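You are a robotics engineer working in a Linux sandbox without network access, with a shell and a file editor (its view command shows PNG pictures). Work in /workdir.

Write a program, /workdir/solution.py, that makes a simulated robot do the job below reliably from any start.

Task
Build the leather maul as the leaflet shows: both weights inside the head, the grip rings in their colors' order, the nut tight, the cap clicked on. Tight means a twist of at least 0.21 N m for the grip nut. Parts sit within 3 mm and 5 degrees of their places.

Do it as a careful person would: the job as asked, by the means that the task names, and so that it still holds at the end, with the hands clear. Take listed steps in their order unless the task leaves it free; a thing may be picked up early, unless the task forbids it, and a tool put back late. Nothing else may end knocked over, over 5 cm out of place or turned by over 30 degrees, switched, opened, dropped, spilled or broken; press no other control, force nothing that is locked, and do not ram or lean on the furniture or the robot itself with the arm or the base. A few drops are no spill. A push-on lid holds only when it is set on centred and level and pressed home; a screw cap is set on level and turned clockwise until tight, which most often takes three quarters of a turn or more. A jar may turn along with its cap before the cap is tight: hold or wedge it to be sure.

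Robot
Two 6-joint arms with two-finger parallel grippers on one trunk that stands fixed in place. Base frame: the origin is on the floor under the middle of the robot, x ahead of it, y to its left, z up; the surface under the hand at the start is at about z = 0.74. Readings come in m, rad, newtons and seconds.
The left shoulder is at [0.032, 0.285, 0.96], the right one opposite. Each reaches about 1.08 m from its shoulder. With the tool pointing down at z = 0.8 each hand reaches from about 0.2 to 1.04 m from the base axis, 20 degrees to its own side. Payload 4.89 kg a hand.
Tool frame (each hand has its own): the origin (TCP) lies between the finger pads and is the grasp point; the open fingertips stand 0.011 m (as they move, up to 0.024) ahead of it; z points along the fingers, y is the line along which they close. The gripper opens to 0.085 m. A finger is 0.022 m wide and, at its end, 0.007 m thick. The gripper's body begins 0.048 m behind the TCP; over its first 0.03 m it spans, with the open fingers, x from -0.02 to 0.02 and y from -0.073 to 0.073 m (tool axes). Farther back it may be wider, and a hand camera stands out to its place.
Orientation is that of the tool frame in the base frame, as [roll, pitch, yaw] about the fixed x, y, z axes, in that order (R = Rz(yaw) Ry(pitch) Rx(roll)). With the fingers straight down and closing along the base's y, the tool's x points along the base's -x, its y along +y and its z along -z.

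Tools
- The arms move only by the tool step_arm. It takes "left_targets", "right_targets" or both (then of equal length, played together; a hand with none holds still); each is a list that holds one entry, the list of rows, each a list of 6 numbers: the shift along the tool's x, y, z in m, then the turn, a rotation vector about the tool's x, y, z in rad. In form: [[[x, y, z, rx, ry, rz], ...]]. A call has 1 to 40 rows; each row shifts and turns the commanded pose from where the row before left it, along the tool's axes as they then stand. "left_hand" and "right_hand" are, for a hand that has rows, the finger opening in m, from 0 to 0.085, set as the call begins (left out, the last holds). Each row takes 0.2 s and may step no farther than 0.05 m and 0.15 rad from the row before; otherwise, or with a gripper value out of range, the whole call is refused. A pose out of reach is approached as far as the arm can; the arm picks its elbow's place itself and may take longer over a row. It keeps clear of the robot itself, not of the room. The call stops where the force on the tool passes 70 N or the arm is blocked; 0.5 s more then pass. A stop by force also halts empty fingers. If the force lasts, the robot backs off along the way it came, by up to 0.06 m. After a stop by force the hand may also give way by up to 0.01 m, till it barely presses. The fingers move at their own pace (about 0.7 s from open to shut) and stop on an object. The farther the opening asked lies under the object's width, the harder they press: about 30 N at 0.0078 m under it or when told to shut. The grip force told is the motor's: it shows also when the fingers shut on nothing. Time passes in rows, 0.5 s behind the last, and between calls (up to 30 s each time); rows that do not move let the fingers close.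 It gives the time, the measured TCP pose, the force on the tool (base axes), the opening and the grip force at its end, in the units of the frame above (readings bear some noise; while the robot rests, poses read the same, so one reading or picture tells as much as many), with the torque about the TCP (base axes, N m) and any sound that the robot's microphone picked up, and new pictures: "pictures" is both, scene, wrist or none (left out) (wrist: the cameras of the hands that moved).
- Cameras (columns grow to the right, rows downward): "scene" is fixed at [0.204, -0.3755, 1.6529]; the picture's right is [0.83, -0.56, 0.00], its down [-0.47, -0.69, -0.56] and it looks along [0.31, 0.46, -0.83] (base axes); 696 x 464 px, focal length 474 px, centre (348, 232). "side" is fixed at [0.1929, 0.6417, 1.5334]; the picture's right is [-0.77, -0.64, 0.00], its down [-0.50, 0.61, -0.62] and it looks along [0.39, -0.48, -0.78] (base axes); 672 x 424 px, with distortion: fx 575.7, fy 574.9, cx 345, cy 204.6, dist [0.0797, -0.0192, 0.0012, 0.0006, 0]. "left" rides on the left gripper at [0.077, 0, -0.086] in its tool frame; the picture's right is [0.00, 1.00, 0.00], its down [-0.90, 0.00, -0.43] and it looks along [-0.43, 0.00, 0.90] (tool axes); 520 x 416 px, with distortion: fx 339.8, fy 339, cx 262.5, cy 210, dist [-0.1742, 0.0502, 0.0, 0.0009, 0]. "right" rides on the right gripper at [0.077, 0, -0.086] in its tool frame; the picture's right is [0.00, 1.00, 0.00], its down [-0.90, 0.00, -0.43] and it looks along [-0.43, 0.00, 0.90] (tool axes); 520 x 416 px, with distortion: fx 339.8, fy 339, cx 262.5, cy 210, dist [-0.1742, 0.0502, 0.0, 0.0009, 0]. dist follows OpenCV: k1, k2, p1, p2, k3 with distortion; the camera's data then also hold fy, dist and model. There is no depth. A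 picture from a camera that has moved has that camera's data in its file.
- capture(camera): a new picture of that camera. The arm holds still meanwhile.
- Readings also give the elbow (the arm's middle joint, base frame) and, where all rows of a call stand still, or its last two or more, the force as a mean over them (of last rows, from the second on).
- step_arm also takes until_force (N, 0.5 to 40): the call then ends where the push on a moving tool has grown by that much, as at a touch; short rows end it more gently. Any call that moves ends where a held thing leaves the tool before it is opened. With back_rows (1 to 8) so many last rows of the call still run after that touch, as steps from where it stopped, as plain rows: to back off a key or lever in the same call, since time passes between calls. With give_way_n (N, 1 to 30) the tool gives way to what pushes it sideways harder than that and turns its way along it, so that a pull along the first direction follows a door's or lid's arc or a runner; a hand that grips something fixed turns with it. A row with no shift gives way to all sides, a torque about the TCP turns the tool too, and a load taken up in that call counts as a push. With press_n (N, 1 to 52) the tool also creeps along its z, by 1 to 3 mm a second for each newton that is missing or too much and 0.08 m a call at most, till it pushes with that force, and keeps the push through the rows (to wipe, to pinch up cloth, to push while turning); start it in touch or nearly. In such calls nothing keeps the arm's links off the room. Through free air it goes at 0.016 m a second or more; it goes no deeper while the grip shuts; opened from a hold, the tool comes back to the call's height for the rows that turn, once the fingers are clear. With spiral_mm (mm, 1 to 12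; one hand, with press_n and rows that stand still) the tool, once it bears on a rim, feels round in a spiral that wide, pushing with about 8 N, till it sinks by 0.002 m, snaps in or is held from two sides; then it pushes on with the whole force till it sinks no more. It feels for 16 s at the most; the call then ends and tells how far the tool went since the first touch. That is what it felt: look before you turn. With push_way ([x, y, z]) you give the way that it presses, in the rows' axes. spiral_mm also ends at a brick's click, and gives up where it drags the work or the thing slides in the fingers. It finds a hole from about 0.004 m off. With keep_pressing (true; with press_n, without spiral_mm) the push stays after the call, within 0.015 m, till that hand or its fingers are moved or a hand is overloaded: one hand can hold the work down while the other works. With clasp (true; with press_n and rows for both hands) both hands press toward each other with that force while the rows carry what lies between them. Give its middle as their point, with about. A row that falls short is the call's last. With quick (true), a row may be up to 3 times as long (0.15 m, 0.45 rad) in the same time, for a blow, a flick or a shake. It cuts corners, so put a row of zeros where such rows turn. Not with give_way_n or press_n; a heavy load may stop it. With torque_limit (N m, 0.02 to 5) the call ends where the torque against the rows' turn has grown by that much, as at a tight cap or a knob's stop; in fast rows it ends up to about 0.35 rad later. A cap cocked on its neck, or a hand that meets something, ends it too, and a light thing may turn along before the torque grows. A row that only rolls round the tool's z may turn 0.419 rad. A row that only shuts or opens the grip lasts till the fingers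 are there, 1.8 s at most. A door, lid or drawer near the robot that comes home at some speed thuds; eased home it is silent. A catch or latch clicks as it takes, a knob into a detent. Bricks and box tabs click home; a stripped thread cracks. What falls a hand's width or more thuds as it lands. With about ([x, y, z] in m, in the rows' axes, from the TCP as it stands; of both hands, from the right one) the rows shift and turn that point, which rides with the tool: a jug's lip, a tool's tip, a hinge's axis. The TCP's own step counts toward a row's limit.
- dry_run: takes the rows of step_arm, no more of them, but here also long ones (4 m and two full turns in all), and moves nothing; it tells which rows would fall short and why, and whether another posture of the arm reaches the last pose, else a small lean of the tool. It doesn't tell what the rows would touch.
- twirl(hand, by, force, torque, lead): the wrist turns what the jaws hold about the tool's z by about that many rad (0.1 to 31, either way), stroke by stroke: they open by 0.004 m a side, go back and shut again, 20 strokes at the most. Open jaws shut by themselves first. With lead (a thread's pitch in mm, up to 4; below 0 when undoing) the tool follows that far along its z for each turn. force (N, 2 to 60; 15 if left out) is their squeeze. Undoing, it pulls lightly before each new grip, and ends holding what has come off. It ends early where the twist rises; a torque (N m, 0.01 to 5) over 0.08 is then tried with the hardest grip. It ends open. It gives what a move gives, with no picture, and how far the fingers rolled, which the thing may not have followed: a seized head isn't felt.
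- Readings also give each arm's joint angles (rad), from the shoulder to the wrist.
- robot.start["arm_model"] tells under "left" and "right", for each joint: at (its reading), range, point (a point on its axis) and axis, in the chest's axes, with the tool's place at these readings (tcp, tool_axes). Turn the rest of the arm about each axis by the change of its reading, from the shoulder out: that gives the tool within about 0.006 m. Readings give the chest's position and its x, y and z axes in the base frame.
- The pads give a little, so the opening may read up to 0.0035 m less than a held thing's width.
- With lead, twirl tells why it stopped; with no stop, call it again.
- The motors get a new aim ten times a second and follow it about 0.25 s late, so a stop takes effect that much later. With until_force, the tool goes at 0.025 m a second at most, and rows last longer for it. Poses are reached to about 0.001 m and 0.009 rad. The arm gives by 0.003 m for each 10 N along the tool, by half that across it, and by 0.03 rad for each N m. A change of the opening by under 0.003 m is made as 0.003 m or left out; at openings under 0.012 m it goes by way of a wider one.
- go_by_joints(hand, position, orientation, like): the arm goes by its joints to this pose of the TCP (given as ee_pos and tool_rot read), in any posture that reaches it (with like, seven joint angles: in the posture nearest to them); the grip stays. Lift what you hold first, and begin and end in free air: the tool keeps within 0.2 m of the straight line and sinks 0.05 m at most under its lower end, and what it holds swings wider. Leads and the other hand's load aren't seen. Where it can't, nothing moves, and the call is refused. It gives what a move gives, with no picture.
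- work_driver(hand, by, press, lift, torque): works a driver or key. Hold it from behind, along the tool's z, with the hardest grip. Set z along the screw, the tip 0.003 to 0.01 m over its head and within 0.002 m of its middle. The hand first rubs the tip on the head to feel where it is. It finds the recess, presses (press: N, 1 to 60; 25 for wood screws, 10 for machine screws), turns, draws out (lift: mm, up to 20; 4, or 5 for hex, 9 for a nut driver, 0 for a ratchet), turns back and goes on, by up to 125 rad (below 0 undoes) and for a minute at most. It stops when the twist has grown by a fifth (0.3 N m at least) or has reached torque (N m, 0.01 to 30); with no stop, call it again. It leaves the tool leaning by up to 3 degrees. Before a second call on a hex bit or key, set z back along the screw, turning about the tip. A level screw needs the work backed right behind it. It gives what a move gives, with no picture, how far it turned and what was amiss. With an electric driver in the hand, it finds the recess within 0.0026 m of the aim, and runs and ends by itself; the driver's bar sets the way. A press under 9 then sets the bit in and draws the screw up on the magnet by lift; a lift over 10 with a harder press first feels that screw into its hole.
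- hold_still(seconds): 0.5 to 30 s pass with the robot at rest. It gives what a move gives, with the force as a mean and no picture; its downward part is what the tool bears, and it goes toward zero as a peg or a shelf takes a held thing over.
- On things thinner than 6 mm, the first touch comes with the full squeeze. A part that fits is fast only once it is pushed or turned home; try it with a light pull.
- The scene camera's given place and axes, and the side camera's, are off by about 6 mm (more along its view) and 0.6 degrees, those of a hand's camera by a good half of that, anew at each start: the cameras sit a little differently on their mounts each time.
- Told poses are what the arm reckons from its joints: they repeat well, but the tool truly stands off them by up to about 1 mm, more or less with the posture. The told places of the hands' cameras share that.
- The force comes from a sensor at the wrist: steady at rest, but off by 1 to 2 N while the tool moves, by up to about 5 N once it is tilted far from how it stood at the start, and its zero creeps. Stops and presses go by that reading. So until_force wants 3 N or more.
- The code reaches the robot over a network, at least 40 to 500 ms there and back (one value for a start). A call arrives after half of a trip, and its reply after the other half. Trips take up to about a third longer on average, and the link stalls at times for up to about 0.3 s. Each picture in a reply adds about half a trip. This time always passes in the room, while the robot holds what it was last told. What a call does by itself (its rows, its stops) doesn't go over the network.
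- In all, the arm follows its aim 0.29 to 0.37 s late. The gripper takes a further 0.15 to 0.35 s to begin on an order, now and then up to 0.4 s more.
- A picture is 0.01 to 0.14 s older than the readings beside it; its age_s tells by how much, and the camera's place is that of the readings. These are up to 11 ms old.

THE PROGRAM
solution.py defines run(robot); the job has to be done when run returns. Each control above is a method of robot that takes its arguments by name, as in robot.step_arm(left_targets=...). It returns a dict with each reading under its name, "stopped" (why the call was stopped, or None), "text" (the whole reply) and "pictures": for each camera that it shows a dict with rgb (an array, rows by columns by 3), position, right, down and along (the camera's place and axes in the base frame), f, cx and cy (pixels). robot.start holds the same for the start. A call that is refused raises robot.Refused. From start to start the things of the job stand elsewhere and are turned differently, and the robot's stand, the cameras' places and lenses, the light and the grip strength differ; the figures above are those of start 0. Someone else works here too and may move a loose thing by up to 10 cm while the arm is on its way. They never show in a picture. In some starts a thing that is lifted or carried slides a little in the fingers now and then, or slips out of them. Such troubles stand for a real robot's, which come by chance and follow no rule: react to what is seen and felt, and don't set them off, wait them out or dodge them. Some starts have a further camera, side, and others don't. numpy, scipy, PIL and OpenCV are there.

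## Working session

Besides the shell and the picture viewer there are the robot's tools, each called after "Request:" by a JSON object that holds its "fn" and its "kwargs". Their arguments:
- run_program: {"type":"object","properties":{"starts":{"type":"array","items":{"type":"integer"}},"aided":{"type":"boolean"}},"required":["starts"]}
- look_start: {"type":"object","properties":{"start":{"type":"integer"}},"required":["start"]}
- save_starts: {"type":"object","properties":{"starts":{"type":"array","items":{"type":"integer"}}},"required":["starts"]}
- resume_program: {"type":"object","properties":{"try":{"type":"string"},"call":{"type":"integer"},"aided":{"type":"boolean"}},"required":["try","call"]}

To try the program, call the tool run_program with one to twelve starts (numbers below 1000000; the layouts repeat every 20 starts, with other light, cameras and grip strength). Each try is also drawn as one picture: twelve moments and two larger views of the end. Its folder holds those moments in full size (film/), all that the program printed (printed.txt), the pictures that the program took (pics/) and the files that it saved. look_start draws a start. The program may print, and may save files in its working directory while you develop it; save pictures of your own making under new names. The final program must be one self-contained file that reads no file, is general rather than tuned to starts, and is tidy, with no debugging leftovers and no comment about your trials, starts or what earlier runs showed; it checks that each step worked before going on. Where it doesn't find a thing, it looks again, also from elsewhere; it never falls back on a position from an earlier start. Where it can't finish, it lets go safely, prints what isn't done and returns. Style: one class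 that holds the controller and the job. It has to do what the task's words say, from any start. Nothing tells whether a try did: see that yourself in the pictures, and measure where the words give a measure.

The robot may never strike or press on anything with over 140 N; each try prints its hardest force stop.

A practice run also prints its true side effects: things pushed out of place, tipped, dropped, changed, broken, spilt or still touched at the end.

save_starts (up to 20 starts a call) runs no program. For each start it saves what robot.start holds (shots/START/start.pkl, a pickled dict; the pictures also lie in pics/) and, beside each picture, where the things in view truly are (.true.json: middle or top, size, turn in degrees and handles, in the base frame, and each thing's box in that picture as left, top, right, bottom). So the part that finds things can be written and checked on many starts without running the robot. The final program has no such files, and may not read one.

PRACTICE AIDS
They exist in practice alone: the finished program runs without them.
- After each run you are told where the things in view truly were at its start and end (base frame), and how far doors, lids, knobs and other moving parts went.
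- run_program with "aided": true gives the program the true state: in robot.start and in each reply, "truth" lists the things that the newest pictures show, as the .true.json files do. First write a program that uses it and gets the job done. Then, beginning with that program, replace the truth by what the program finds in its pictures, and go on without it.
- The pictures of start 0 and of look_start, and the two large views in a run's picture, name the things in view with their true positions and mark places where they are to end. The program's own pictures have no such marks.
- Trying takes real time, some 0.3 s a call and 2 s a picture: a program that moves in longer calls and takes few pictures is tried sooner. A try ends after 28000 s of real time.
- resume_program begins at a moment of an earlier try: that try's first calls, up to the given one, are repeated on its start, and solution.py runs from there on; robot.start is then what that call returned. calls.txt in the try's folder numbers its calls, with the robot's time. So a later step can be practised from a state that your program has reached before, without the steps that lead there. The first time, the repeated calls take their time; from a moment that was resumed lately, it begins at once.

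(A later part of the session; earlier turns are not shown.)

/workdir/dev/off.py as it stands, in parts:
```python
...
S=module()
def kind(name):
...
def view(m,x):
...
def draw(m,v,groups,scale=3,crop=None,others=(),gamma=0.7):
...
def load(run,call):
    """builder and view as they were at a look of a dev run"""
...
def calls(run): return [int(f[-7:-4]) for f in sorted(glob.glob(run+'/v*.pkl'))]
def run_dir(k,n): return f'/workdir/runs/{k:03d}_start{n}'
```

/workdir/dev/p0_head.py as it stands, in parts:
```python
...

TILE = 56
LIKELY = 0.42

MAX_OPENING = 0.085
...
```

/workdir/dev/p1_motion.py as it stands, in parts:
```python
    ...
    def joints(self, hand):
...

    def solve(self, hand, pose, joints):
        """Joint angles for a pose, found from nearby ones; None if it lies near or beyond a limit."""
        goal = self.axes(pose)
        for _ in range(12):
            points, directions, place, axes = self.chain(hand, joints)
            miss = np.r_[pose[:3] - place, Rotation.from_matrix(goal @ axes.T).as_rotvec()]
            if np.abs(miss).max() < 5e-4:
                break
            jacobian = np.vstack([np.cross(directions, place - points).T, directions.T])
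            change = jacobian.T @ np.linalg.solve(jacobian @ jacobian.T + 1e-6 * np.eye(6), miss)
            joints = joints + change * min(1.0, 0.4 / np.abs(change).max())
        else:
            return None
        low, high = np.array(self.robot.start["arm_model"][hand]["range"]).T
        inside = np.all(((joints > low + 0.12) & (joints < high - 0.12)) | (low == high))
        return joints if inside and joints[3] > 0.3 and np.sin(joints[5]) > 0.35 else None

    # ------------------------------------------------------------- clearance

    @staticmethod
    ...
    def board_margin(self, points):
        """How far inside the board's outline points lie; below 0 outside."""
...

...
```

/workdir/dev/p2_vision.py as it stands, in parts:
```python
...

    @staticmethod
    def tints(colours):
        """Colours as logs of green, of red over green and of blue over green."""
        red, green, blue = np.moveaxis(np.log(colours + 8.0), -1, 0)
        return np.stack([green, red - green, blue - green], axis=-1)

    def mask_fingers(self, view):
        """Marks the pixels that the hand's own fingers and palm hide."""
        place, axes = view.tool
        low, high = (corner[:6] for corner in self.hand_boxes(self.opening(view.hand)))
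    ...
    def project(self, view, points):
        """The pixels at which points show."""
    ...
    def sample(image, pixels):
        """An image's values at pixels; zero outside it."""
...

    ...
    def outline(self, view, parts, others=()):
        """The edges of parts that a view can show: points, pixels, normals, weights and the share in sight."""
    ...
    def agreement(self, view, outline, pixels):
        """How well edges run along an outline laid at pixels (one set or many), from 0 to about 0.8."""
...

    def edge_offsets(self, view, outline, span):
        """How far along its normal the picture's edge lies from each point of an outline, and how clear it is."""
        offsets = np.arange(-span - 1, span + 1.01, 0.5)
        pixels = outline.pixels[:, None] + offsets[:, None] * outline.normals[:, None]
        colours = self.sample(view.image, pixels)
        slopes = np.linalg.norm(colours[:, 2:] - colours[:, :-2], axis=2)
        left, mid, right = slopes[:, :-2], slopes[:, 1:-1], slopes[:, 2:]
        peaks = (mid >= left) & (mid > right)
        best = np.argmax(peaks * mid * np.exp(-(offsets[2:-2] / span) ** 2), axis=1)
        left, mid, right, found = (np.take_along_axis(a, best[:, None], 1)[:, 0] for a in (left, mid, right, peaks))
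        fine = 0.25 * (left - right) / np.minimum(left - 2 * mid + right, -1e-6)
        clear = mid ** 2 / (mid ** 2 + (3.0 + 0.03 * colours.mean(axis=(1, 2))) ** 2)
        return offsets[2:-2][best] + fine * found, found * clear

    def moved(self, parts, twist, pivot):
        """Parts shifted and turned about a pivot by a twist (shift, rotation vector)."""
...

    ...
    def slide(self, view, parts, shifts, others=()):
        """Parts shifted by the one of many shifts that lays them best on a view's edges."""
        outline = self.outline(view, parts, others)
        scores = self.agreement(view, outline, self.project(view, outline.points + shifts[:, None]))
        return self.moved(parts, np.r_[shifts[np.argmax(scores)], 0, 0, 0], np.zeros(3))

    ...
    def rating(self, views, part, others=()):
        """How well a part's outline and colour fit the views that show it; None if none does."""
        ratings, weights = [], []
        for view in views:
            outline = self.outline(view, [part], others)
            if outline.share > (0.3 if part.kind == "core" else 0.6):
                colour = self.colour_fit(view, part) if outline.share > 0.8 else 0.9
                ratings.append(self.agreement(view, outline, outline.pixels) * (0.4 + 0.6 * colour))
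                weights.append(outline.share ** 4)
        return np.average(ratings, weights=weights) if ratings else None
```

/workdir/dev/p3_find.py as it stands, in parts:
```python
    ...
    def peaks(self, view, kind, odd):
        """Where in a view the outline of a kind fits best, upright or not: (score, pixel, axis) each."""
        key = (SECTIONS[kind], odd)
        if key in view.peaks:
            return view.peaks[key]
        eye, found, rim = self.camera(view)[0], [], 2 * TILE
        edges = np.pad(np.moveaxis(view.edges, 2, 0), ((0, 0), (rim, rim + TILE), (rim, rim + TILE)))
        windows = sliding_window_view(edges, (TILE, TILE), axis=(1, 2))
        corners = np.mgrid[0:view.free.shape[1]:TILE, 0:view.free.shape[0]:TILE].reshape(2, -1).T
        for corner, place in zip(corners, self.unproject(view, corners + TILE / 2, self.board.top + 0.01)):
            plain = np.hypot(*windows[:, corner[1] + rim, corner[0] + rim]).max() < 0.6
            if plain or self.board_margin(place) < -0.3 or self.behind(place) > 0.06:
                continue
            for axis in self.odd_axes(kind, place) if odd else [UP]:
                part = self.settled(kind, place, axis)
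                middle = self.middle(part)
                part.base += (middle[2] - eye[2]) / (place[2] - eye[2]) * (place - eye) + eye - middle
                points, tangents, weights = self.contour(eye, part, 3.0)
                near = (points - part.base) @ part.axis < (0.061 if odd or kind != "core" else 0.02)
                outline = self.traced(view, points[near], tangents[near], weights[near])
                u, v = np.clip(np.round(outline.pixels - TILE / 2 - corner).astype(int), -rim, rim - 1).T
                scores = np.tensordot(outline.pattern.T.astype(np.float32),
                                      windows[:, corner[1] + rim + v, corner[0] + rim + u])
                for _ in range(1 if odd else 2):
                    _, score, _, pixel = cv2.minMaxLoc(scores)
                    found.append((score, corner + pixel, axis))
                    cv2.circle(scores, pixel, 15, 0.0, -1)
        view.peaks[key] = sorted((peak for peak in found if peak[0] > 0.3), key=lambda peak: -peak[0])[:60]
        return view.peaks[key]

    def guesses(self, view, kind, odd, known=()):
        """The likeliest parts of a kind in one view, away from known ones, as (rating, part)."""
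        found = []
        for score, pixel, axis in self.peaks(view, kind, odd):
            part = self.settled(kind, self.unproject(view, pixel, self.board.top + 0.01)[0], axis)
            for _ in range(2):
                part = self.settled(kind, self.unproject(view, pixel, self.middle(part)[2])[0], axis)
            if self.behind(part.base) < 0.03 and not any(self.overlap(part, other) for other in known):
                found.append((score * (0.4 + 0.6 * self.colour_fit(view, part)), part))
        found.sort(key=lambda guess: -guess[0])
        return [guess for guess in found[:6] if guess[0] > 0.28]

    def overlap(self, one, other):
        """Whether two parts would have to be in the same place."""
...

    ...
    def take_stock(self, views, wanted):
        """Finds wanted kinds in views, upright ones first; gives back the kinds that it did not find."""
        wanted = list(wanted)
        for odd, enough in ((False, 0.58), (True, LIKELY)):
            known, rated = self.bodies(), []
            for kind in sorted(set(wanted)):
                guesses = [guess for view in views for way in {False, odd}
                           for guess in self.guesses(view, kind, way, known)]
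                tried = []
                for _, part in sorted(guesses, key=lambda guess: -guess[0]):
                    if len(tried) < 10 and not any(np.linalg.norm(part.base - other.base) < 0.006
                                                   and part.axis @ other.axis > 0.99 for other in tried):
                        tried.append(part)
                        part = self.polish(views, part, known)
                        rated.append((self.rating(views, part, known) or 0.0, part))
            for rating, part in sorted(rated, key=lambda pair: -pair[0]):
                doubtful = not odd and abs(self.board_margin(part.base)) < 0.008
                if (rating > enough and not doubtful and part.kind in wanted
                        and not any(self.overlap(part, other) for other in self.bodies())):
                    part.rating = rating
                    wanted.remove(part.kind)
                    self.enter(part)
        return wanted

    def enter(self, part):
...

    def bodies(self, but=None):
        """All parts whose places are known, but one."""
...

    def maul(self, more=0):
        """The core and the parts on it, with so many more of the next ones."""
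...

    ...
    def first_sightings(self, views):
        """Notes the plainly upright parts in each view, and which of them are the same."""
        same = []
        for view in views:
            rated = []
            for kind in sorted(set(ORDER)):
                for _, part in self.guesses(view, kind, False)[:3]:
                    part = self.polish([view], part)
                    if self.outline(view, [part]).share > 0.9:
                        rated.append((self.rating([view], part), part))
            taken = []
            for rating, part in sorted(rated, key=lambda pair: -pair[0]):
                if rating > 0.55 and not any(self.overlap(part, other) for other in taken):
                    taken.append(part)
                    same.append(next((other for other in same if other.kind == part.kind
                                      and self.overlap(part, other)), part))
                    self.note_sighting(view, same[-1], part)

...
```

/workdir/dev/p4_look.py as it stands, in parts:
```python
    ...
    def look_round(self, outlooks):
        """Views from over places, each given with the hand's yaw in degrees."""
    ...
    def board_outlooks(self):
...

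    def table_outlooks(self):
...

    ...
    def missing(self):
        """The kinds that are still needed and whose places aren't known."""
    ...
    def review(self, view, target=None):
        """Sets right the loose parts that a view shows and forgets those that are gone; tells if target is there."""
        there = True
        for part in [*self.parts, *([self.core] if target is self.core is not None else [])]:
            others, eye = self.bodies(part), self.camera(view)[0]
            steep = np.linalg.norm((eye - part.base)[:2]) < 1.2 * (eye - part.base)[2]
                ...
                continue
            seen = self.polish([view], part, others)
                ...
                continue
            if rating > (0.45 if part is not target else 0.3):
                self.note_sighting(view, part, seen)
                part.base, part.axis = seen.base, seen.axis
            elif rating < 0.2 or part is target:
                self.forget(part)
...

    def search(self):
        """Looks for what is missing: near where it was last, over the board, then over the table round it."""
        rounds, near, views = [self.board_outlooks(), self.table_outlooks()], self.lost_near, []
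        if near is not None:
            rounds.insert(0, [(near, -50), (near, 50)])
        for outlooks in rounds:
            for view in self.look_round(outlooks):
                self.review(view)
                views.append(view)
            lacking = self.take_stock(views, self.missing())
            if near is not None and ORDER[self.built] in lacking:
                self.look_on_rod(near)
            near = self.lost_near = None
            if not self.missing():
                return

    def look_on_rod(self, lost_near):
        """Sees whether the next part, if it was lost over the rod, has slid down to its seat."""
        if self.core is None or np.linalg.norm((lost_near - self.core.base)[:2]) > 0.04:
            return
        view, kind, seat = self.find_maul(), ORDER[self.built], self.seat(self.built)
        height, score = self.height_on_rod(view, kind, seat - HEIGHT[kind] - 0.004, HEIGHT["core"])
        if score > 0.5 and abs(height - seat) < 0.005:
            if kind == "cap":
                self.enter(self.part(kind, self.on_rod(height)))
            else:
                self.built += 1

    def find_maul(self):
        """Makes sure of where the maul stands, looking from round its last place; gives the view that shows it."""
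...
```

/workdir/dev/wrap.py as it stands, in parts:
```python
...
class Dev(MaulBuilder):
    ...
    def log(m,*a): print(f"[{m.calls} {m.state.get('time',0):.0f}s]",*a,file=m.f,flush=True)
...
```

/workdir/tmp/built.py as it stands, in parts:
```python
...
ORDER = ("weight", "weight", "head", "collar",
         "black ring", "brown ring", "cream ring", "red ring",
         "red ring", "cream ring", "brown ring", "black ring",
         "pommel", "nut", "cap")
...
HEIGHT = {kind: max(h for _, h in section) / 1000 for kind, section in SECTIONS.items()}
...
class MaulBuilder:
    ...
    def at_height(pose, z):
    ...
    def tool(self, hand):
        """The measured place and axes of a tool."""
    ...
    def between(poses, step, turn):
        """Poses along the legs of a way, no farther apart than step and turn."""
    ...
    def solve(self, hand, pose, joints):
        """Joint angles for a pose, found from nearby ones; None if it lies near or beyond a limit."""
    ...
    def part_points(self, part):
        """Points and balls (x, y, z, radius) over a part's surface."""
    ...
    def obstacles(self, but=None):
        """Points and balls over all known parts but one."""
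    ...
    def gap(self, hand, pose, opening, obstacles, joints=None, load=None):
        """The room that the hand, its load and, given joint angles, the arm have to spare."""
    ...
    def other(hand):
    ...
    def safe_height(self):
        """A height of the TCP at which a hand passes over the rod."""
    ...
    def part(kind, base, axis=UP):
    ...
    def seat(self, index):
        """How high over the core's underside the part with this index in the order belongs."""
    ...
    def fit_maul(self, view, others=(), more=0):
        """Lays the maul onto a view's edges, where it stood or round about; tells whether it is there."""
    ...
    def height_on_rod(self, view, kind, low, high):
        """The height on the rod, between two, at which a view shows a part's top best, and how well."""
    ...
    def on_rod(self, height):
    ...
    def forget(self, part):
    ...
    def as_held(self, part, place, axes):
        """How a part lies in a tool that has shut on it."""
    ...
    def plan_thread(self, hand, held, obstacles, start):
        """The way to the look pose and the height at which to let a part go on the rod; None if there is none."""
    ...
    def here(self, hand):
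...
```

```bash
cd /workdir && python3 - <<'E'
p='dev/p2_vision.py'; s=open(p).read()
s=s.replace('''    def edge_offsets(self''','''    @staticmethod
    def both_ways(outline):
        """An outline's pattern as two, along and across its main way; a mere straight edge fits only one."""
        main, weights = outline.pattern.sum(axis=0), np.linalg.norm(outline.pattern, axis=1)
        cosines = outline.pattern @ main / (weights * np.linalg.norm(main) + 1e-12)
        shares = 1 + np.array([cosines, -cosines])
        return (shares / (shares @ weights + 1e-9)[:, None])[..., None] * outline.pattern

    def edge_offsets(self''')
s=s.replace('''                ratings.append(self.agreement(view, outline, outline.pixels) * (0.4 + 0.6 * colour))
''','''                edges = np.tensordot(self.both_ways(outline), self.sample(view.edges, outline.pixels))
                ratings.append(edges.min() * (0.4 + 0.6 * colour))
''')
s=s.replace('''        scores = self.agreement(view, outline, self.project(view, outline.points + shifts[:, None]))
        return self.moved(parts, np.r_[shifts[np.argmax(scores)], 0, 0, 0], np.zeros(3))''','''        scores = np.concatenate([self.agreement(view, outline, self.project(view, outline.points + some[:, None]))
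                                 for some in np.array_split(shifts, len(shifts) // 200 + 1)])
        return self.moved(parts, np.r_[shifts[np.argmax(scores)], 0, 0, 0], np.zeros(3))''')
open(p,'w').write(s)
p='dev/p3_find.py'; s=open(p).read()
s=s.replace('''                scores = np.tensordot(outline.pattern.T.astype(np.float32),
                                      windows[:, corner[1] + rim + v, corner[0] + rim + u])
''','''                scores = np.tensordot(self.both_ways(outline).swapaxes(1, 2).astype(np.float32),
                                      windows[:, corner[1] + rim + v, corner[0] + rim + u]).min(axis=0)
''')
s=s.replace("for peak in found if peak[0] > 0.3)","for peak in found if peak[0] > 0.25)").replace("if guess[0] > 0.28]","if guess[0] > 0.23]")
s=s.replace("((False, 0.58), (True, LIKELY))","((False, 0.55), (True, 0.36))").replace("if rating > 0.55 and not any(self.overlap(part, other) for other in taken)","if rating > 0.52 and not any(self.overlap(part, other) for other in taken)")
open(p,'w').write(s)
p='dev/p0_head.py'; s=open(p).read()
s=s.replace("TILE = 56\nLIKELY = 0.42\n","TILE = 56\n"); open(p,'w').write(s)
p='dev/p4_look.py'; s=open(p).read()
s=s.replace("rating > (0.45 if part is not target else 0.3)","rating > (0.42 if part is not target else 0.27)").replace("elif rating < 0.2 or","elif rating < 0.15 or"); open(p,'w').write(s)
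E
cat > tmp/st.py <<'E'
import sys,re,time; sys.path.insert(0,'/workdir/dev')
from off import *
runs=sorted(glob.glob('/workdir/runs/01[35]_*'))[int(sys.argv[1])::2]
for run in runs:
    if run.endswith('013_start25'): continue
    cs=calls(run); ref,_=load(run,cs[6]); n=int(run.split('start')[-1])%20
    m,_=load(run,cs[6]); vs=[load(run,c)[1] for c in cs[:6]]; t=time.time()
    m.core=None; m.parts=[]; miss=m.take_stock(vs,m.missing())
    odd=[f'{p.kind}{p.base.round(3)}{p.axis.round(1)}{p.rating:.2f}' for p in m.bodies() if p.rating<0.58 or p.axis[2]<.99 or not any(q.kind==p.kind and np.linalg.norm(q.base-p.base)<0.004 for q in ref.bodies())]
    print(run[-11:],f'{time.time()-t:.0f}s',miss,odd,flush=True)
    for l in open(run+'/log.txt'):
        g=re.match(r'\[(\d+) \d+s\] stock (\d+) views.*',l)
        if not g or int(g[1])<20 or int(g[2])>2: continue
        c2=[x for x in cs if x<=int(g[1])][-2:]; m,_=load(run,c2[-1]); vs=[load(run,c)[1] for c in c2]; old=m.bodies(); w=m.missing(); miss=m.take_stock(vs,w)
        print('     ',g[1],w,miss,[f'{p.kind}{p.base.round(3)}{p.axis.round(1)}{p.rating:.2f}' for p in m.parts if not any(p is q for q in old)],flush=True)
E
(OMP_NUM_THREADS=1 timeout 550 python3 tmp/st.py 0 > tmp/o0.txt 2>&1 &  OMP_NUM_THREADS=1 timeout 550 python3 tmp/st.py 1 > tmp/o1.txt 2>&1; wait); cat tmp/o0.txt tmp/o1.txt | cut -c1-200
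```

```text
013_start22 48s [] ['core[ 0.63 -0.12  0.75][0. 0. 1.]0.52']
      62 ['head'] [] ['head[0.56 0.37 0.75][0. 0. 1.]0.78']
013_start24 24s [] ['weight[0.62 0.07 0.75][0. 0. 1.]0.57', 'brown ring[ 0.53 -0.22  0.75][-0.6  0.   0.8]0.79', 'core[ 0.63 -0.01  0.75][0. 0. 1.]0.58']
      119 ['cream ring'] [] ['cream ring[ 0.66 -0.1   0.75][0. 0. 1.]0.79']
013_start27 43s [] ['core[ 0.56 -0.14  0.77][-1.  -0.  -0.1]0.46']
      26 ['core'] [] []
013_start30 40s [] ['core[0.49 0.18 0.75][0. 0. 1.]0.48']
      218 ['nut'] [] ['nut[0.64 0.18 0.75][0. 0. 1.]0.80']
013_start32 8s [] []
      37 ['weight'] [] ['weight[0.75 0.3  0.75][0. 0. 1.]0.68']
013_start34 20s [] ['weight[0.49 0.21 0.75][1. 0. 0.]0.47']
      195 ['brown ring'] [] ['brown ring[ 0.63 -0.06  0.75][0. 0. 1.]0.80']
015_start40 40s [] ['core[ 0.49 -0.07  0.75][0. 0. 1.]0.48']
      144 ['red ring'] ['red ring'] []
015_start44 39s [] ['brown ring[ 0.53 -0.23  0.75][-0.6 -0.   0.8]0.76', 'core[ 0.63 -0.01  0.75][0. 0. 1.]0.56']
015_start46 71s [] ['core[0.58 0.13 0.75][0. 0. 1.]0.45']
      46 ['weight'] [] ['weight[0.56 0.28 0.75][0. 0. 1.]0.62']
      65 ['pommel'] [] ['pommel[0.8  0.1  0.75][0. 0. 1.]0.64']
      221 ['pommel'] ['pommel'] []
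      226 ['pommel'] [] ['pommel[0.8  0.1  0.75][0. 0. 1.]0.74']
      307 ['cap'] [] ['cap[0.66 0.04 0.75][0. 0. 1.]0.87']
015_start49 83s [] ['weight[0.56 0.06 0.75][0. 0. 1.]0.53', 'core[ 0.59 -0.05  0.75][0. 0. 1.]0.54']
      34 ['weight'] [] ['weight[0.65 0.08 0.75][0. 0. 1.]0.63']
      240 ['pommel'] [] ['pommel[ 0.56 -0.01  0.75][0. 0. 1.]0.83']
015_start56 12s [] []
      63 ['head'] ['head'] []
015_start58 10s [] ['core[ 0.54 -0.05  0.75][0. 0. 1.]0.56']
      50 ['weight'] [] ['weight[0.82 0.09 0.75][0.8 0.  0.7]0.37']
      55 ['weight'] ['weight'] []
      77 ['weight'] ['weight'] []
      93 ['weight'] ['weight'] []
      114 ['weight'] ['weight'] []
013_start23 15s [] ['weight[0.57 0.18 0.75][0. 0. 1.]0.56', 'core[0.6  0.08 0.75][0. 0. 1.]0.57']
013_start28 12s [] []
013_start31 61s [] ['cream ring[ 0.58 -0.06  0.75][0. 0. 1.]0.54', 'core[ 0.58 -0.17  0.75][0. 0. 1.]0.52']
013_start33 44s [] ['core[0.62 0.03 0.75][0. 0. 1.]0.52']
      117 ['cream ring'] [] ['cream ring[ 0.68 -0.12  0.75][0. 0. 1.]0.76']
013_start35 42s [] ['cream ring[ 0.52 -0.11  0.75][-0.5 -0.   0.8]0.47', 'core[0.6  0.17 0.75][0. 0. 1.]0.48']
015_start41 8s [] []
      232 ['nut'] ['nut'] []
      237 ['nut'] ['nut'] []
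      245 ['nut'] ['nut'] []
      261 ['nut'] ['nut'] []
      269 ['nut'] ['nut'] []
015_start45 16s [] ['red ring[ 0.53 -0.21  0.75][-0.6  0.   0.8]0.76', 'core[ 0.6  -0.09  0.75][0. 0. 1.]0.58']
015_start47 41s [] ['core[ 0.55 -0.14  0.77][-1.   0.  -0.1]0.51']
015_start54 31s [] ['weight[0.49 0.21 0.76][1. 0. 0.]0.50']
015_start57 35s [] []
      63 ['head'] [] ['head[0.5  0.25 0.78][-0.  1.  0.]0.76']
      105 ['collar'] [] ['collar[0.43 0.17 0.74][0. 0. 1.]0.65']
      132 ['black ring'] [] ['black ring[ 0.5  -0.11  0.75][0. 0. 1.]0.80']
      208 ['red ring'] [] ['red ring[ 0.59 -0.    0.75][0. 0. 1.]0.80']
015_start59 37s ['cap'] []
      93 ['black ring'] [] ['black ring[ 0.71 -0.18  0.75][0. 0. 1.]0.80']
      244 ['cap'] [] ['cap[ 0.89 -0.03  0.75][0. 0. 1.]0.86']
```

```bash
cd /workdir && cat > tmp/r58.py <<'E'
import sys; sys.path.insert(0,'/workdir/dev')
from off import *
ims=[]
for n,cs in ((58,(48,50,53)),(40,(142,144,146))):
  run=run_dir(15,n); print([c for c in calls(run) if cs[0]-5<c<cs[-1]+5])
  for c in cs:
    c=min(calls(run),key=lambda x:abs(x-c)); m,v=load(run,c); k=S.ORDER[m.built]; seat=m.seat(m.built)
    print(n,c,k,m.fit_maul(v),seat,m.height_on_rod(v,k,seat-S.HEIGHT[k]-0.004,0.222),[(t['name'],t['centre'],t['tilt']) for t in m.state.get('truth',[]) if kind(t['name'])==k])
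    px=m.project(v,m.on_rod(seat)); im=cv2.copyMakeBorder(draw(m,v,[],scale=2),300,300,300,300,0); x,y=(px*2).astype(int)+300; ims.append(im[y-150:y+150,x-150:x+150])
cv2.imwrite('tmp/a.png',np.hstack(ims))
E
OMP_NUM_THREADS=1 python3 tmp/r58.py; sed -n '/TEST tip/,/search/p' runs/015_start58/log.txt | cut -c1-200
```

```text
[48, 50, 53, 55]
58 48 weight True 0.028 (np.float64(0.0268), np.float64(0.6975160218141347)) [('maul weight', [0.536, -0.051, 0.79], 0), ('maul weight', [0.536, -0.05, 0.77], 0)]
58 50 weight True 0.028 (np.float64(0.0212), np.float64(0.7300644604503315)) [('maul weight', [0.536, -0.051, 0.79], 0), ('maul weight', [0.536, -0.05, 0.77], 0)]
58 53 weight False 0.028 (np.float64(0.004), np.float64(0.0)) [('maul weight', [0.536, -0.051, 0.79], 0), ('maul weight', [0.536, -0.05, 0.77], 0)]
[142, 144, 146, 148, 150]
40 142 red ring True 0.11799000000000001 (np.float64(0.11586000000000002), np.float64(0.7868527437790653)) [('red grip ring', [0.497, -0.069, 0.877], 0), ('red grip ring', [0.71, -0.149, 0.759], 0)]
40 144 red ring True 0.11799000000000001 (np.float64(0.11466000000000001), np.float64(0.7851005489494782)) [('red grip ring', [0.497, -0.069, 0.877], 0), ('red grip ring', [0.71, -0.149, 0.759], 0)]
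40 146 red ring True 0.11799000000000001 (np.float64(0.11786000000000002), np.float64(0.7693933908415769)) [('red grip ring', [0.497, -0.069, 0.877], 0), ('red grip ring', [0.71, -0.149, 0.759], 0)]
[41 121s] !! TEST tip weight
[42 130s]     l 39 {'until_force': 4.0} [ 0.5446 -0.0427  0.9947  0.7838  0.895 ] F [-1.6, -1.4, 1.4] op 0.0293 33.8 
[43 132s]     l 2  [ 0.5445 -0.0427  0.9947  0.7854  0.895 ] F [-1.9, -1.0, 2.7] op 0.0416 0.0 heard: thud
[43 132s] !! heard: thud
[44 134s]     l 2  [ 0.5445 -0.0427  0.9947  0.7854  0.895 ] F [-2.1, -1.0, 2.3] op 0.0061 33.0 
[45 136s]     l 2  [ 0.5445 -0.0427  0.9947  0.7854  0.895 ] F [-1.9, -1.3, 2.3] op 0.0441 0.2 
[45 136s] !! TROUBLE the weight slipped out of the fingers
[46 137s]     l 1  [ 0.5442 -0.0428  1.0289  0.7854  0.894 ] F [-1.9, -1.2, 2.1] op 0.0441 0.1 
[46 137s] !! search ['weight']
```

View /workdir/tmp/a.png

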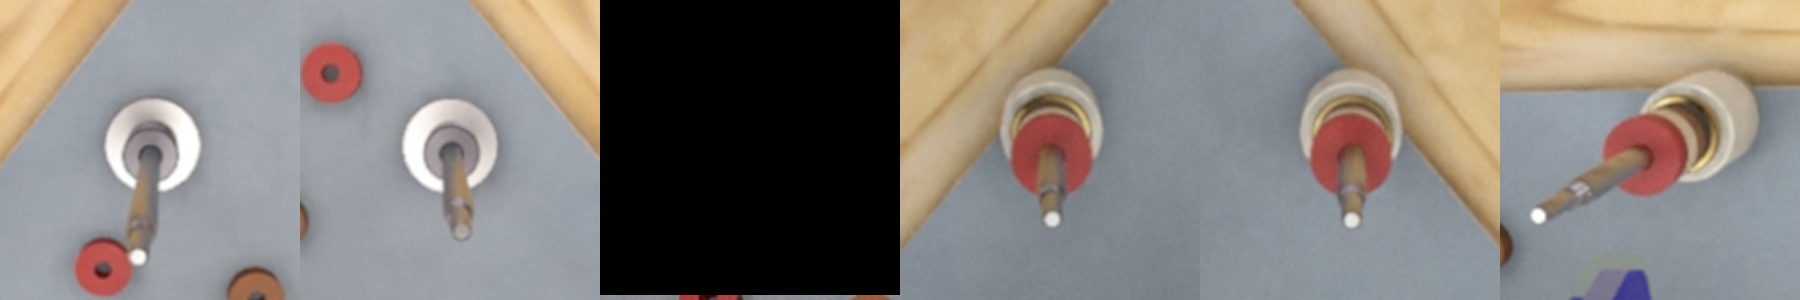

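```bash
cd /workdir && for f in runs/01[35]_*/log.txt; do grep -B5 'slipped out' $f | grep -v '^--' | awk -v f=${f:5:11} '/TEST/{t=1} /===== pick/{t=0} {l[NR]=$0} /slipped out/{ if(!t){print f; for(i=NR-5;i<=NR;i++) print "   " substr(l[i],1,175)}; t=0}' ; done | grep -v review | grep -A6 -E '^01' | grep -vE 'op 0.0[0-9]+ 0\.[0-9] $' | head -90
```

```text
013_start22
   [57 152s]     l 2  [0.5661 0.371  0.8057 0.5199 0.923 ] F [-1.1, -2.0, 3.0] op 0.0541 40.2 
   [58 155s]     l 14  [0.5782 0.353  1.0577 0.5519 0.93  ] F [-1.0, -1.4, 2.8] op 0.0435 0.0 heard: thud | stopped in row 7 (left hand): the held thing left the tool; the comman
   [58 155s] !! heard: thud | stopped in row 7 (left hand): the held thing left the tool; the commanded pose is now the measured one
   [58 155s] !! TROUBLE the head slipped out of the fingers
013_start24
   [114 280s]     r 2  [ 0.7171 -0.3332  0.7765 -0.0046 -0.004 ] F [-0.1, -0.7, 0.3] op 0.0335 34.5 
   [115 283s]     r 15  [ 0.6499 -0.0299  1.0289 -0.0056 -0.004 ] F [0.0, -0.9, 0.0] op 0.0 28.2 heard: thud | stopped in row 14 (right hand): the held thing left the tool; the c
   [115 283s] !! heard: thud | stopped in row 14 (right hand): the held thing left the tool; the commanded pose is now the measured one
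   [115 283s] !! TROUBLE the cream ring slipped out of the fingers
013_start34
   [189 436s]     r 2  [ 0.758  -0.1723  0.7763  0.0016  0.    ] F [0.2, 0.1, 0.0] op 0.0332 23.4 
   [190 439s]     r 13  [ 0.5926 -0.0031  1.0282  0.0016 -0.002 ] F [-0.4, -0.2, -0.1] op 0.0 19.6 heard: thud | stopped in row 12 (right hand): the held thing left the tool; the
   [190 439s] !! heard: thud | stopped in row 12 (right hand): the held thing left the tool; the commanded pose is now the measured one
   [190 439s] !! TROUBLE the brown ring slipped out of the fingers
015_start41
   [226 527s] !! heard: thud
   [227 529s]     l 2  [ 0.5219  0.0514  1.0298 -0.0036  0.002 ] F [-0.7, 0.7, -0.1] op 0.0 16.7 heard: thud
   [227 529s] !! heard: thud
   [228 530s]     l 2  [ 0.5219  0.0515  1.0298 -0.0036  0.002 ] F [-0.6, 0.4, 0.1] op 0.0423 0.2 heard: thud, thud, thud
   [228 530s] !! heard: thud, thud, thud
   [228 530s] !! TROUBLE the nut slipped out of the fingers
015_start46
   [39 119s]     l 2  [ 0.5493  0.2641  0.7775 -0.5183  0.923 ] F [-0.3, 1.2, -3.2] op 0.0293 21.0 
   [40 122s]     l 17  [ 0.5488  0.2641  0.9469 -0.5179  0.918 ] F [1.1, 0.8, -3.8] op 0.0 17.2 stopped in row 5 (left hand): the held thing left the tool; the commanded pose is 
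   [41 124s] !! TROUBLE the weight slipped out of the fingers
015_start46
   [300 879s]     r 2  [ 0.6605  0.0406  1.0292 -1.0466 -0.002 ] F [0.5, -0.6, -0.4] op 0.022 20.8 
   [301 881s]     r 2  [ 0.6605  0.0407  1.0293 -1.0466  0.    ] F [0.3, -0.5, 0.1] op 0.034 0.1 heard: thud
   [301 881s] !! heard: thud
   [302 883s]     r 2  [ 0.6605  0.0407  1.0293 -1.0466  0.    ] F [0.2, -0.3, -0.2] op 0.0 16.7 
   [303 884s] !! TROUBLE the cap slipped out of the fingers
015_start56
   [57 165s]     l 2  [0.6966 0.1176 1.0589 1.0431 0.93  ] F [-0.8, -2.7, 1.7] op 0.0655 0.0 heard: thud
   [57 165s] !! heard: thud
   [58 167s]     l 2  [0.6966 0.1176 1.0589 1.0431 0.93  ] F [-0.5, -2.8, 1.4] op 0.0 32.1 heard: thud, thud, thud
   [58 167s] !! heard: thud, thud, thud
   [59 170s] !! TROUBLE the head slipped out of the fingers
015_start57
   [57 149s]     l 2  [ 0.5154  0.237   0.8057 -0.0001  0.927 ] F [-1.8, 1.5, 6.0] op 0.0544 32.8 
   [58 152s]     l 13  [0.5215 0.2335 1.0567 0.0359 0.922 ] F [-1.7, 1.1, 2.1] op 0.008 2.3 heard: thud | stopped in row 7 (left hand): the held thing left the tool; the commande
   [58 152s] !! heard: thud | stopped in row 7 (left hand): the held thing left the tool; the commanded pose is now the measured one
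   [59 154s] !! TROUBLE the head slipped out of the fingers
015_start57
   [125 332s]     l 2  [ 0.7374  0.0374  0.776  -1.8273  0.927 ] F [1.7, -0.9, -1.6] op 0.0332 32.2 
   [126 336s]     l 15  [ 0.4483 -0.1443  1.0289 -2.0967  0.925 ] F [2.1, -1.2, -2.5] op 0.0 26.3 heard: thud | stopped in row 15 (left hand): the held thing left the tool; the c
   [126 336s] !! heard: thud | stopped in row 15 (left hand): the held thing left the tool; the commanded pose is now the measured one
   [127 338s] !! TROUBLE the black ring slipped out of the fingers
015_start58
   [42 130s]     l 39 {'until_force': 4.0} [ 0.5446 -0.0427  0.9947  0.7838  0.895 ] F [-1.6, -1.4, 1.4] op 0.0293 33.8 
   [43 132s]     l 2  [ 0.5445 -0.0427  0.9947  0.7854  0.895 ] F [-1.9, -1.0, 2.7] op 0.0416 0.0 heard: thud
   [43 132s] !! heard: thud
   [44 134s]     l 2  [ 0.5445 -0.0427  0.9947  0.7854  0.895 ] F [-2.1, -1.0, 2.3] op 0.0061 33.0 
   [45 136s] !! TROUBLE the weight slipped out of the fingers
```

```bash
cd /workdir && for s in 40 47 49; do grep -B9 -A4 'could not be brought' runs/015_start$s/log.txt | cut -c1-150; echo; done
```

```text
[204 533s] maul True 0.65 moved [ 0.1 -0.   0. ] err [-0.3  0.3  0.3] tilt 0.0/0
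[204 533s] seat black ring 0.72 -0.4 0.1709 err [-0.3  0.3 -1.1] tilt 0.0/0
[204 533s] ===== pick pommel right [0. 0.] [0.7415 0.0978 0.7523] [0. 0. 1.]
[205 538s]     r 13  [ 0.7418  0.0962  0.8361 -0.0036  0.002 ] F [-0.3, 0.3, -0.7] op 0.0532 0.0 
[206 539s] review pommel 0.59525806350555 err [-0.2  0.8  0.3] tilt 0.0/0
[207 543s]     r 12 {'until_force': 8} [ 0.7415  0.0988  0.7771 -0.0036  0.003 ] F [0.9, 0.1, -0.3] op 0.0532 0.2 
[208 544s] review pommel 0.6336479756926692 err [-0.2  0.8  0.3] tilt 0.0/0
[209 546s]     r 1 {'until_force': 8} [ 0.7415  0.0989  0.7774 -0.0036  0.002 ] F [0.6, 0.3, 0.5] op 0.0532 0.1 
[210 548s]     r 2  [ 0.7415  0.0989  0.7773 -0.0036  0.002 ] F [0.4, 0.2, 0.3] op 0.0388 41.9 
[210 548s] !! TROUBLE the pommel could not be brought to the rod
[210 548s] !! set down pommel
[211 550s]     r 8 {'until_force': 4.0} [ 0.7416  0.0989  0.7773 -0.0036  0.002 ] F [0.5, 0.1, 1.7] op 0.0388 40.8 stopped in row 2 (right hand): the 
[212 555s]     r 2  [ 0.7416  0.0989  0.7773 -0.0036  0.002 ] F [0.6, 0.2, 0.7] op 0.0528 0.0 
[213 557s]     r 6  [ 0.7409  0.0976  1.0299 -0.0036  0.002 ] F [-0.1, -0.3, -0.3] op 0.0528 0.1 

[192 498s] seat brown ring 0.70 1.2 0.1592 err [-0.1 -1.5 -0.2] tilt 0.0/0
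[193 501s]     r 9  [ 0.4995 -0.4699  1.0683 -0.0016 -0.002 ] F [-1.0, -0.8, -0.7] op 0.0479 0.0 
[193 501s] ===== pick black ring left [30. 15.] [0.8162 0.1478 0.7509] [0. 0. 1.]
[194 511s]     l 16  [0.8194 0.1493 0.8377 0.5257 0.263 ] F [0.1, -0.9, 1.3] op 0.0485 0.1 
[195 512s] review black ring 0.8291494572197413 err [ 0.2  0.2 -1.4] tilt 0.0/0
[196 516s]     l 12 {'until_force': 8} [0.8201 0.1503 0.778  0.5262 0.263 ] F [0.1, -0.6, 1.4] op 0.0485 0.1 
[197 516s] review black ring 0.7718189336847279 err [ 0.3  0.  -1.4] tilt 0.0/0
[198 518s]     l 1 {'until_force': 8} [0.8194 0.1496 0.7781 0.5182 0.262 ] F [0.0, -0.5, 1.3] op 0.0485 0.0 
[199 520s]     l 2  [0.8196 0.1496 0.7781 0.519  0.262 ] F [0.0, -0.6, 1.4] op 0.034 32.7 
[199 520s] !! TROUBLE the black ring could not be brought to the rod
[199 520s] !! set down black ring
[200 522s]     l 8 {'until_force': 4.0} [0.8197 0.1496 0.778  0.519  0.262 ] F [0.0, -0.4, 2.0] op 0.034 33.0 stopped in row 2 (left hand): the force 
[201 524s]     l 2  [0.8197 0.1496 0.778  0.519  0.262 ] F [0.0, -0.4, 1.4] op 0.0479 0.1 
[202 526s]     l 6  [0.8192 0.1489 1.0278 0.5195 0.259 ] F [-0.1, -0.6, 0.9] op 0.0479 0.1 

[215 515s] seat black ring 0.75 0.0 0.1713 err [-0.4 -1.3 -1.7] tilt 0.0/0
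[216 518s]     l 12  [ 0.4972  0.4698  1.0672  0.0004 -0.005 ] F [-0.5, -0.4, -0.2] op 0.0485 0.0 
[216 518s] ===== pick pommel right [165.  15.] [0.823  0.0711 0.7513] [0. 0. 1.]
[217 526s]     r 28  [0.8191 0.0728 0.8382 2.8827 0.263 ] F [0.2, -0.2, -0.2] op 0.0524 0.0 
[218 527s] review pommel 0.7466778358640107 err [ 0.3  0.2 -0.7] tilt 0.0/0
[219 531s]     r 13 {'until_force': 8} [0.8206 0.0741 0.778  2.883  0.26  ] F [0.3, -0.5, 0.5] op 0.0524 0.1 
[220 532s] review pommel 0.5993880163929934 err [-0.2  0.2 -0.7] tilt 0.0/0
[221 533s]     r 1 {'until_force': 8} [0.82   0.0743 0.7778 2.8742 0.264 ] F [0.4, -0.5, 0.6] op 0.0524 0.1 
[222 535s]     r 2  [0.82   0.0744 0.7777 2.8742 0.264 ] F [0.0, -0.2, 0.3] op 0.0384 40.6 
[222 535s] !! TROUBLE the pommel could not be brought to the rod
[222 535s] !! set down pommel
[223 537s]     r 8 {'until_force': 4.0} [0.8199 0.0744 0.7777 2.8736 0.266 ] F [0.5, -0.4, 1.0] op 0.0384 40.5 stopped in row 3 (right hand): the forc
[224 539s]     r 2  [0.8199 0.0744 0.7777 2.8742 0.266 ] F [0.4, -0.7, 0.4] op 0.0524 0.0 
[225 541s]     r 6  [0.8204 0.0729 1.0273 2.8742 0.266 ] F [0.7, -0.7, 0.5] op 0.0524 0.0 
```

```bash
cd /workdir && cat > tmp/pl.py <<'E'
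import sys; sys.path.insert(0,'/workdir/dev')
from off import *
for n,c in ((40,208),(47,197),(49,220)):
    m,v=load(run_dir(15,n),c); h=v.hand; k=S.ORDER[m.built]
    p=min((p for p in m.parts if p.kind==k),key=lambda p:np.linalg.norm(p.base-v.tool[0])); m.forget(p); held=m.as_held(p,*m.tool(h))
    pose,j=m.here(h); print(n,pose,j, m.plan_thread(h,held,m.obstacles(),m.here(h)) is not None)
    rise=m.at_height(pose,m.safe_height())
    for q in m.between([pose,rise],0.04,0.12):
        j=m.solve(h,q,j); print('  ',q,j)
        if j is None: break
    if j is not None:
        print('gap',m.gap(h,rise,0.05,m.obstacles(),j,m.part_points(held)),m.gap(h,rise,0.05,m.obstacles(),j),m.gap(h,rise,0.05,m.obstacles()), m.gap(h,rise,0.05,m.obstacles(),None,m.part_points(held)))
    o=m.other(h); print(m.pose(o))
E
OMP_NUM_THREADS=1 python3 tmp/pl.py
```

```text
40 [ 0.74  0.1   0.78 -0.    0.  ] [0.49 1.1  0.   0.83 1.92 1.57 0.5 ] False
   [ 0.74  0.1   0.81 -0.    0.  ] [0.49 1.06 0.   0.8  1.86 1.57 0.5 ]
   [ 0.74  0.1   0.85 -0.    0.  ] [0.49 1.03 0.   0.77 1.79 1.57 0.5 ]
   [ 0.74  0.1   0.89 -0.    0.  ] [0.49 1.01 0.   0.72 1.72 1.57 0.5 ]
   [ 0.74  0.1   0.92 -0.    0.  ] [0.49 0.99 0.   0.65 1.64 1.57 0.5 ]
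   [ 0.74  0.1   0.96 -0.    0.  ] [0.49 0.99 0.   0.57 1.55 1.57 0.5 ]
   [ 0.74  0.1   0.99 -0.    0.  ] [0.49 1.   0.   0.46 1.45 1.57 0.5 ]
   [ 0.74  0.1   1.03 -0.    0.  ] None
[ 0.5   0.47  1.07 -0.    0.  ]
47 [0.82 0.15 0.78 0.53 0.26] [0.13 1.06 0.   0.85 1.71 1.41 0.64] False
   [0.82 0.15 0.81 0.53 0.26] [0.13 1.03 0.   0.83 1.65 1.41 0.64]
   [0.82 0.15 0.85 0.53 0.26] [0.13 1.   0.   0.79 1.58 1.41 0.64]
   [0.82 0.15 0.89 0.53 0.26] [0.13 0.98 0.   0.74 1.51 1.41 0.64]
   [0.82 0.15 0.92 0.53 0.26] [0.13 0.96 0.   0.68 1.43 1.41 0.64]
   [0.82 0.15 0.96 0.53 0.26] [0.13 0.96 0.   0.59 1.34 1.41 0.64]
   [0.82 0.15 0.99 0.53 0.26] [0.13 0.97 0.   0.48 1.24 1.41 0.64]
   [0.82 0.15 1.03 0.53 0.26] [0.13 1.01 0.   0.31 1.11 1.41 0.64]
gap 0.15361320946979556 0.15361320946979556 0.15361320946979556 0.15361320946979556
[ 0.5  -0.47  1.07 -0.    0.  ]
49 [0.82 0.07 0.78 2.88 0.26] [ 0.47  1.16  0.    0.77  2.13  1.74 -2.43] False
   [0.82 0.07 0.81 2.88 0.26] [ 0.47  1.12  0.    0.75  2.06  1.74 -2.43]
   [0.82 0.07 0.85 2.88 0.26] [ 0.47  1.09  0.    0.72  2.    1.74 -2.43]
   [0.82 0.07 0.89 2.88 0.26] [ 0.47  1.06  0.    0.68  1.94  1.74 -2.43]
   [0.82 0.07 0.92 2.88 0.26] [ 0.47  1.05  0.    0.62  1.86  1.74 -2.43]
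   [0.82 0.07 0.96 2.88 0.26] [ 0.47  1.04  0.    0.55  1.78  1.74 -2.43]
   [0.82 0.07 0.99 2.88 0.26] [ 0.47  1.04  0.    0.44  1.68  1.74 -2.43]
   [0.82 0.07 1.03 2.88 0.26] None
[ 0.5   0.47  1.07 -0.   -0.  ]
```

```bash
cd /workdir && python3 - <<'E'
p='dev/p1_motion.py'; s=open(p).read()
old=s[s.index('        low, high = np.array(self.robot.start["arm_model"][hand]["range"]).T'):s.index('    # ------------------------------------------------------------- clearance')]
new='''        low, high = np.array(self.robot.start["arm_model"][hand]["range"]).T
        spare = 0.2 if hand in self.held else 0.35
        inside = np.all(((joints > low + spare / 3) & (joints < high - spare / 3)) | (low == high))
        return joints if inside and min(joints[3], np.sin(joints[5])) > spare else None

'''
s=s.replace(old,new)
s=s.replace('''        """Joint angles for a pose, found from nearby ones; None if it lies near or beyond a limit."""''','''        """Joint angles for a pose, found from nearby ones; None if it lies near or beyond a limit.

        A hand that holds a part may go nearer the limits, so that a way planned before the grasp stays open.
        """''')
open(p,'w').write(s)
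p='dev/p3_find.py'; s=open(p).read()
s=s.replace("for odd, enough in ((False, 0.55), (True, 0.36)):","for odd in (False, True):")
s=s.replace('''                doubtful = not odd and abs(self.board_margin(part.base)) < 0.008
                if (rating > enough''','''                doubtful = not odd and abs(self.board_margin(part.base)) < 0.008
                enough = 0.39 if odd or part.kind == "core" else 0.52
                if (rating > enough''')
open(p,'w').write(s)
p='dev/p4_look.py'; s=open(p).read()
old=s[s.index('    def search(self):'):s.index('    def find_maul(self):')]
new='''    def search(self):
        """Looks for what is missing: on the rod, near where it was last, over the board, then over the table."""
        rounds, near, views = [self.board_outlooks(), self.table_outlooks()], self.lost_near, []
        if near is not None:
            rounds.insert(0, [(near, -50), (near, 50)])
        if self.core is not None and ORDER[self.built] in self.missing():
            if near is None or np.linalg.norm((near - self.core.base)[:2]) < 0.04:
                self.look_on_rod()
        for outlooks in rounds:
            for view in self.look_round(outlooks):
                self.review(view)
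                views.append(view)
            self.lost_near = None
            if not self.take_stock(views, self.missing()):
                return

    def look_on_rod(self):
        """Sees whether the next part has slid down the rod to its seat by itself."""
        view, kind, seat = self.find_maul(), ORDER[self.built], self.seat(self.built)
        height, score = self.height_on_rod(view, kind, seat - HEIGHT[kind] - 0.004, HEIGHT["core"])
        if score > 0.5 and abs(height - seat) < 0.45 * HEIGHT[kind]:
            if kind == "cap":
                self.enter(self.part(kind, self.on_rod(height)))
            else:
                self.built += 1

'''
s=s.replace(old,new); open(p,'w').write(s)
E
cat > tmp/rod.py <<'E'
import sys,re; sys.path.insert(0,'/workdir/dev')
from off import *
# false positives of the rod check: views of the maul that lack the next part
for run in sorted(glob.glob('/workdir/runs/015_*'))[::3]:
    out=[]
    for c in calls(run)[6:]:
        m,v=load(run,c)
        if m.core is None or m.core.axis[2]<.99 or m.built>14: continue
        k=S.ORDER[m.built]; T=[t for t in m.state.get('truth') or [] if kind(t['name'])==k and np.linalg.norm(t['centre'][:2]-m.core.base[:2])<0.004 and abs(t['centre'][2]-0.752-m.seat(m.built)-S.HEIGHT[k]/2)<0.005]
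        if v.tool[0][2]<1.0 or m.held or m.outline(v,m.maul()).share<0.8: continue
        m.fit_maul(v); seat=m.seat(m.built); h,s=m.height_on_rod(v,k,seat-S.HEIGHT[k]-0.004,0.222)
        said=s>0.5 and abs(h-seat)<0.45*S.HEIGHT[k]
        out.append(f"{k[:3]}{'T' if T else 'F'}{'+' if said else '-'}{s:.2f}/{1000*(h-seat):.0f}")
    print(run[-8:],' '.join(out),flush=True)
E
OMP_NUM_THREADS=1 timeout 560 python3 tmp/rod.py & (cd /workdir; OMP_NUM_THREADS=1 timeout 560 python3 dev/fake.py 0 2 6 7 9 12 19 2>&1 | cut -c1-260 > tmp/o1.txt); wait; cat tmp/o1.txt
```

```text
_start40 weiT-0.00/-24 weiT+0.64/0 heaT-0.00/-64 colT+0.66/-0 blaT-0.83/-7 broT+0.79/-1 creT+0.57/1 redT+0.79/-2 redT+0.79/-3 redT+0.77/-0 redT+0.77/-0 creT+0.81/1 broT+0.75/0 blaT+0.71/-1 pomT+0.67/2 nutT+0.78/-1 capF+0.67/-2 capF+0.61/-1 capF+0.62/-4 capF+0.62/-6 capF-0.63/-8 capF-0.63/-9 capT+0.86/-0
_start45 weiT-0.00/-24 weiT+0.66/0 heaT-0.00/-64 colT+0.76/1 blaT+0.82/-1 broT+0.79/0 creT+0.56/3 redT+0.77/-1 redT+0.79/1 creT+0.82/1 broT+0.76/-2 blaT+0.77/1 pomT+0.74/0 nutT+0.77/-1 capF+0.67/-2 capF+0.58/-1 capF+0.59/-4 capF+0.58/-6 capF-0.61/-9 capF-0.61/-9 capT+0.86/-0
_start49 weiF-0.00/-24 weiT-0.00/-24 weiT+0.54/2 heaT-0.00/-64 colT+0.70/-0 blaT+0.84/-0 broT+0.81/-0 creT+0.63/1 redT+0.76/1 redT+0.78/0 creT+0.85/1 broT+0.82/3 blaT+0.74/0 pomF-0.44/-14 pomF-0.45/-14 pomT+0.74/0 nutT+0.72/0 capF+0.65/-2 capF+0.59/-2 capF+0.59/-4 capF+0.61/-7 capF-0.60/-10 capF-0.62/-9 capT+0.87/0
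_start57 weiT-0.00/-24 weiT+0.55/2 heaF-0.00/-64 heaT-0.00/-64 colF-0.29/3 colT+0.68/0 blaF-0.54/-7 blaT+0.81/-1 broT+0.76/0 creT+0.71/-1 redT+0.75/1 redF-0.75/-16 redF-0.76/-15 redT+0.82/1 creT+0.84/2
0 15 sim 412 cpu 20 weiR53 weiL53 heaL53 colR53 blaR53 broR53 creR0 redL0 redR0 creR0 broR0 blaR0 pomR15 nutR0 capL0
2 15 sim 438 cpu 33 weiR53 weiL53 heaL53 colR53 blaR53 broR53 creR0 redR0 redR0 creR0 broR15 blaR0 pomL0 nutR0 capL15 DOWN capL0
6 15 sim 419 cpu 26 weiL53 weiL53 heaL53 unreachable left [0.75 0.3  1.06] colL53 blaR53 broR53 creR0 redR0 redR0 creR0 broR15 blaR0 pomL0 nutL15 capR0
7 15 sim 465 cpu 62 corR35 DOWN weiL53 weiL53 heaL53 colR53 blaL53 broR53 creR0 redL15 redR0 creR0 broR0 blaR0 pomR0 nutL15 capR15 DOWN capR0
9 15 sim 425 cpu 26 weiR53 weiL53 heaL53 colR53 blaL53 broR53 creR0 redL0 redR0 creR0 broR15 blaR0 pomR15 nutL0 capL0
12 15 sim 451 cpu 55 weiL53 weiL53 heaL53 colL53 blaR53 broR53 creR0 redR0 redR0 creR0 broR0 blaR0 pomR15 nutL0 capL15 DOWN capR0
19 15 sim 466 cpu 37 weiL53 weiL53 heaL53 colR53 unreachable right [ 0.76 -0.17  1.03] blaL53 broR15 creR0 redR0 redR0 creR0 broR15 blaR0 pomL0 nutL15 capR15 DOWN unreachable right [0.83 0.01 1.03] capR15 DOWN capL0
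```

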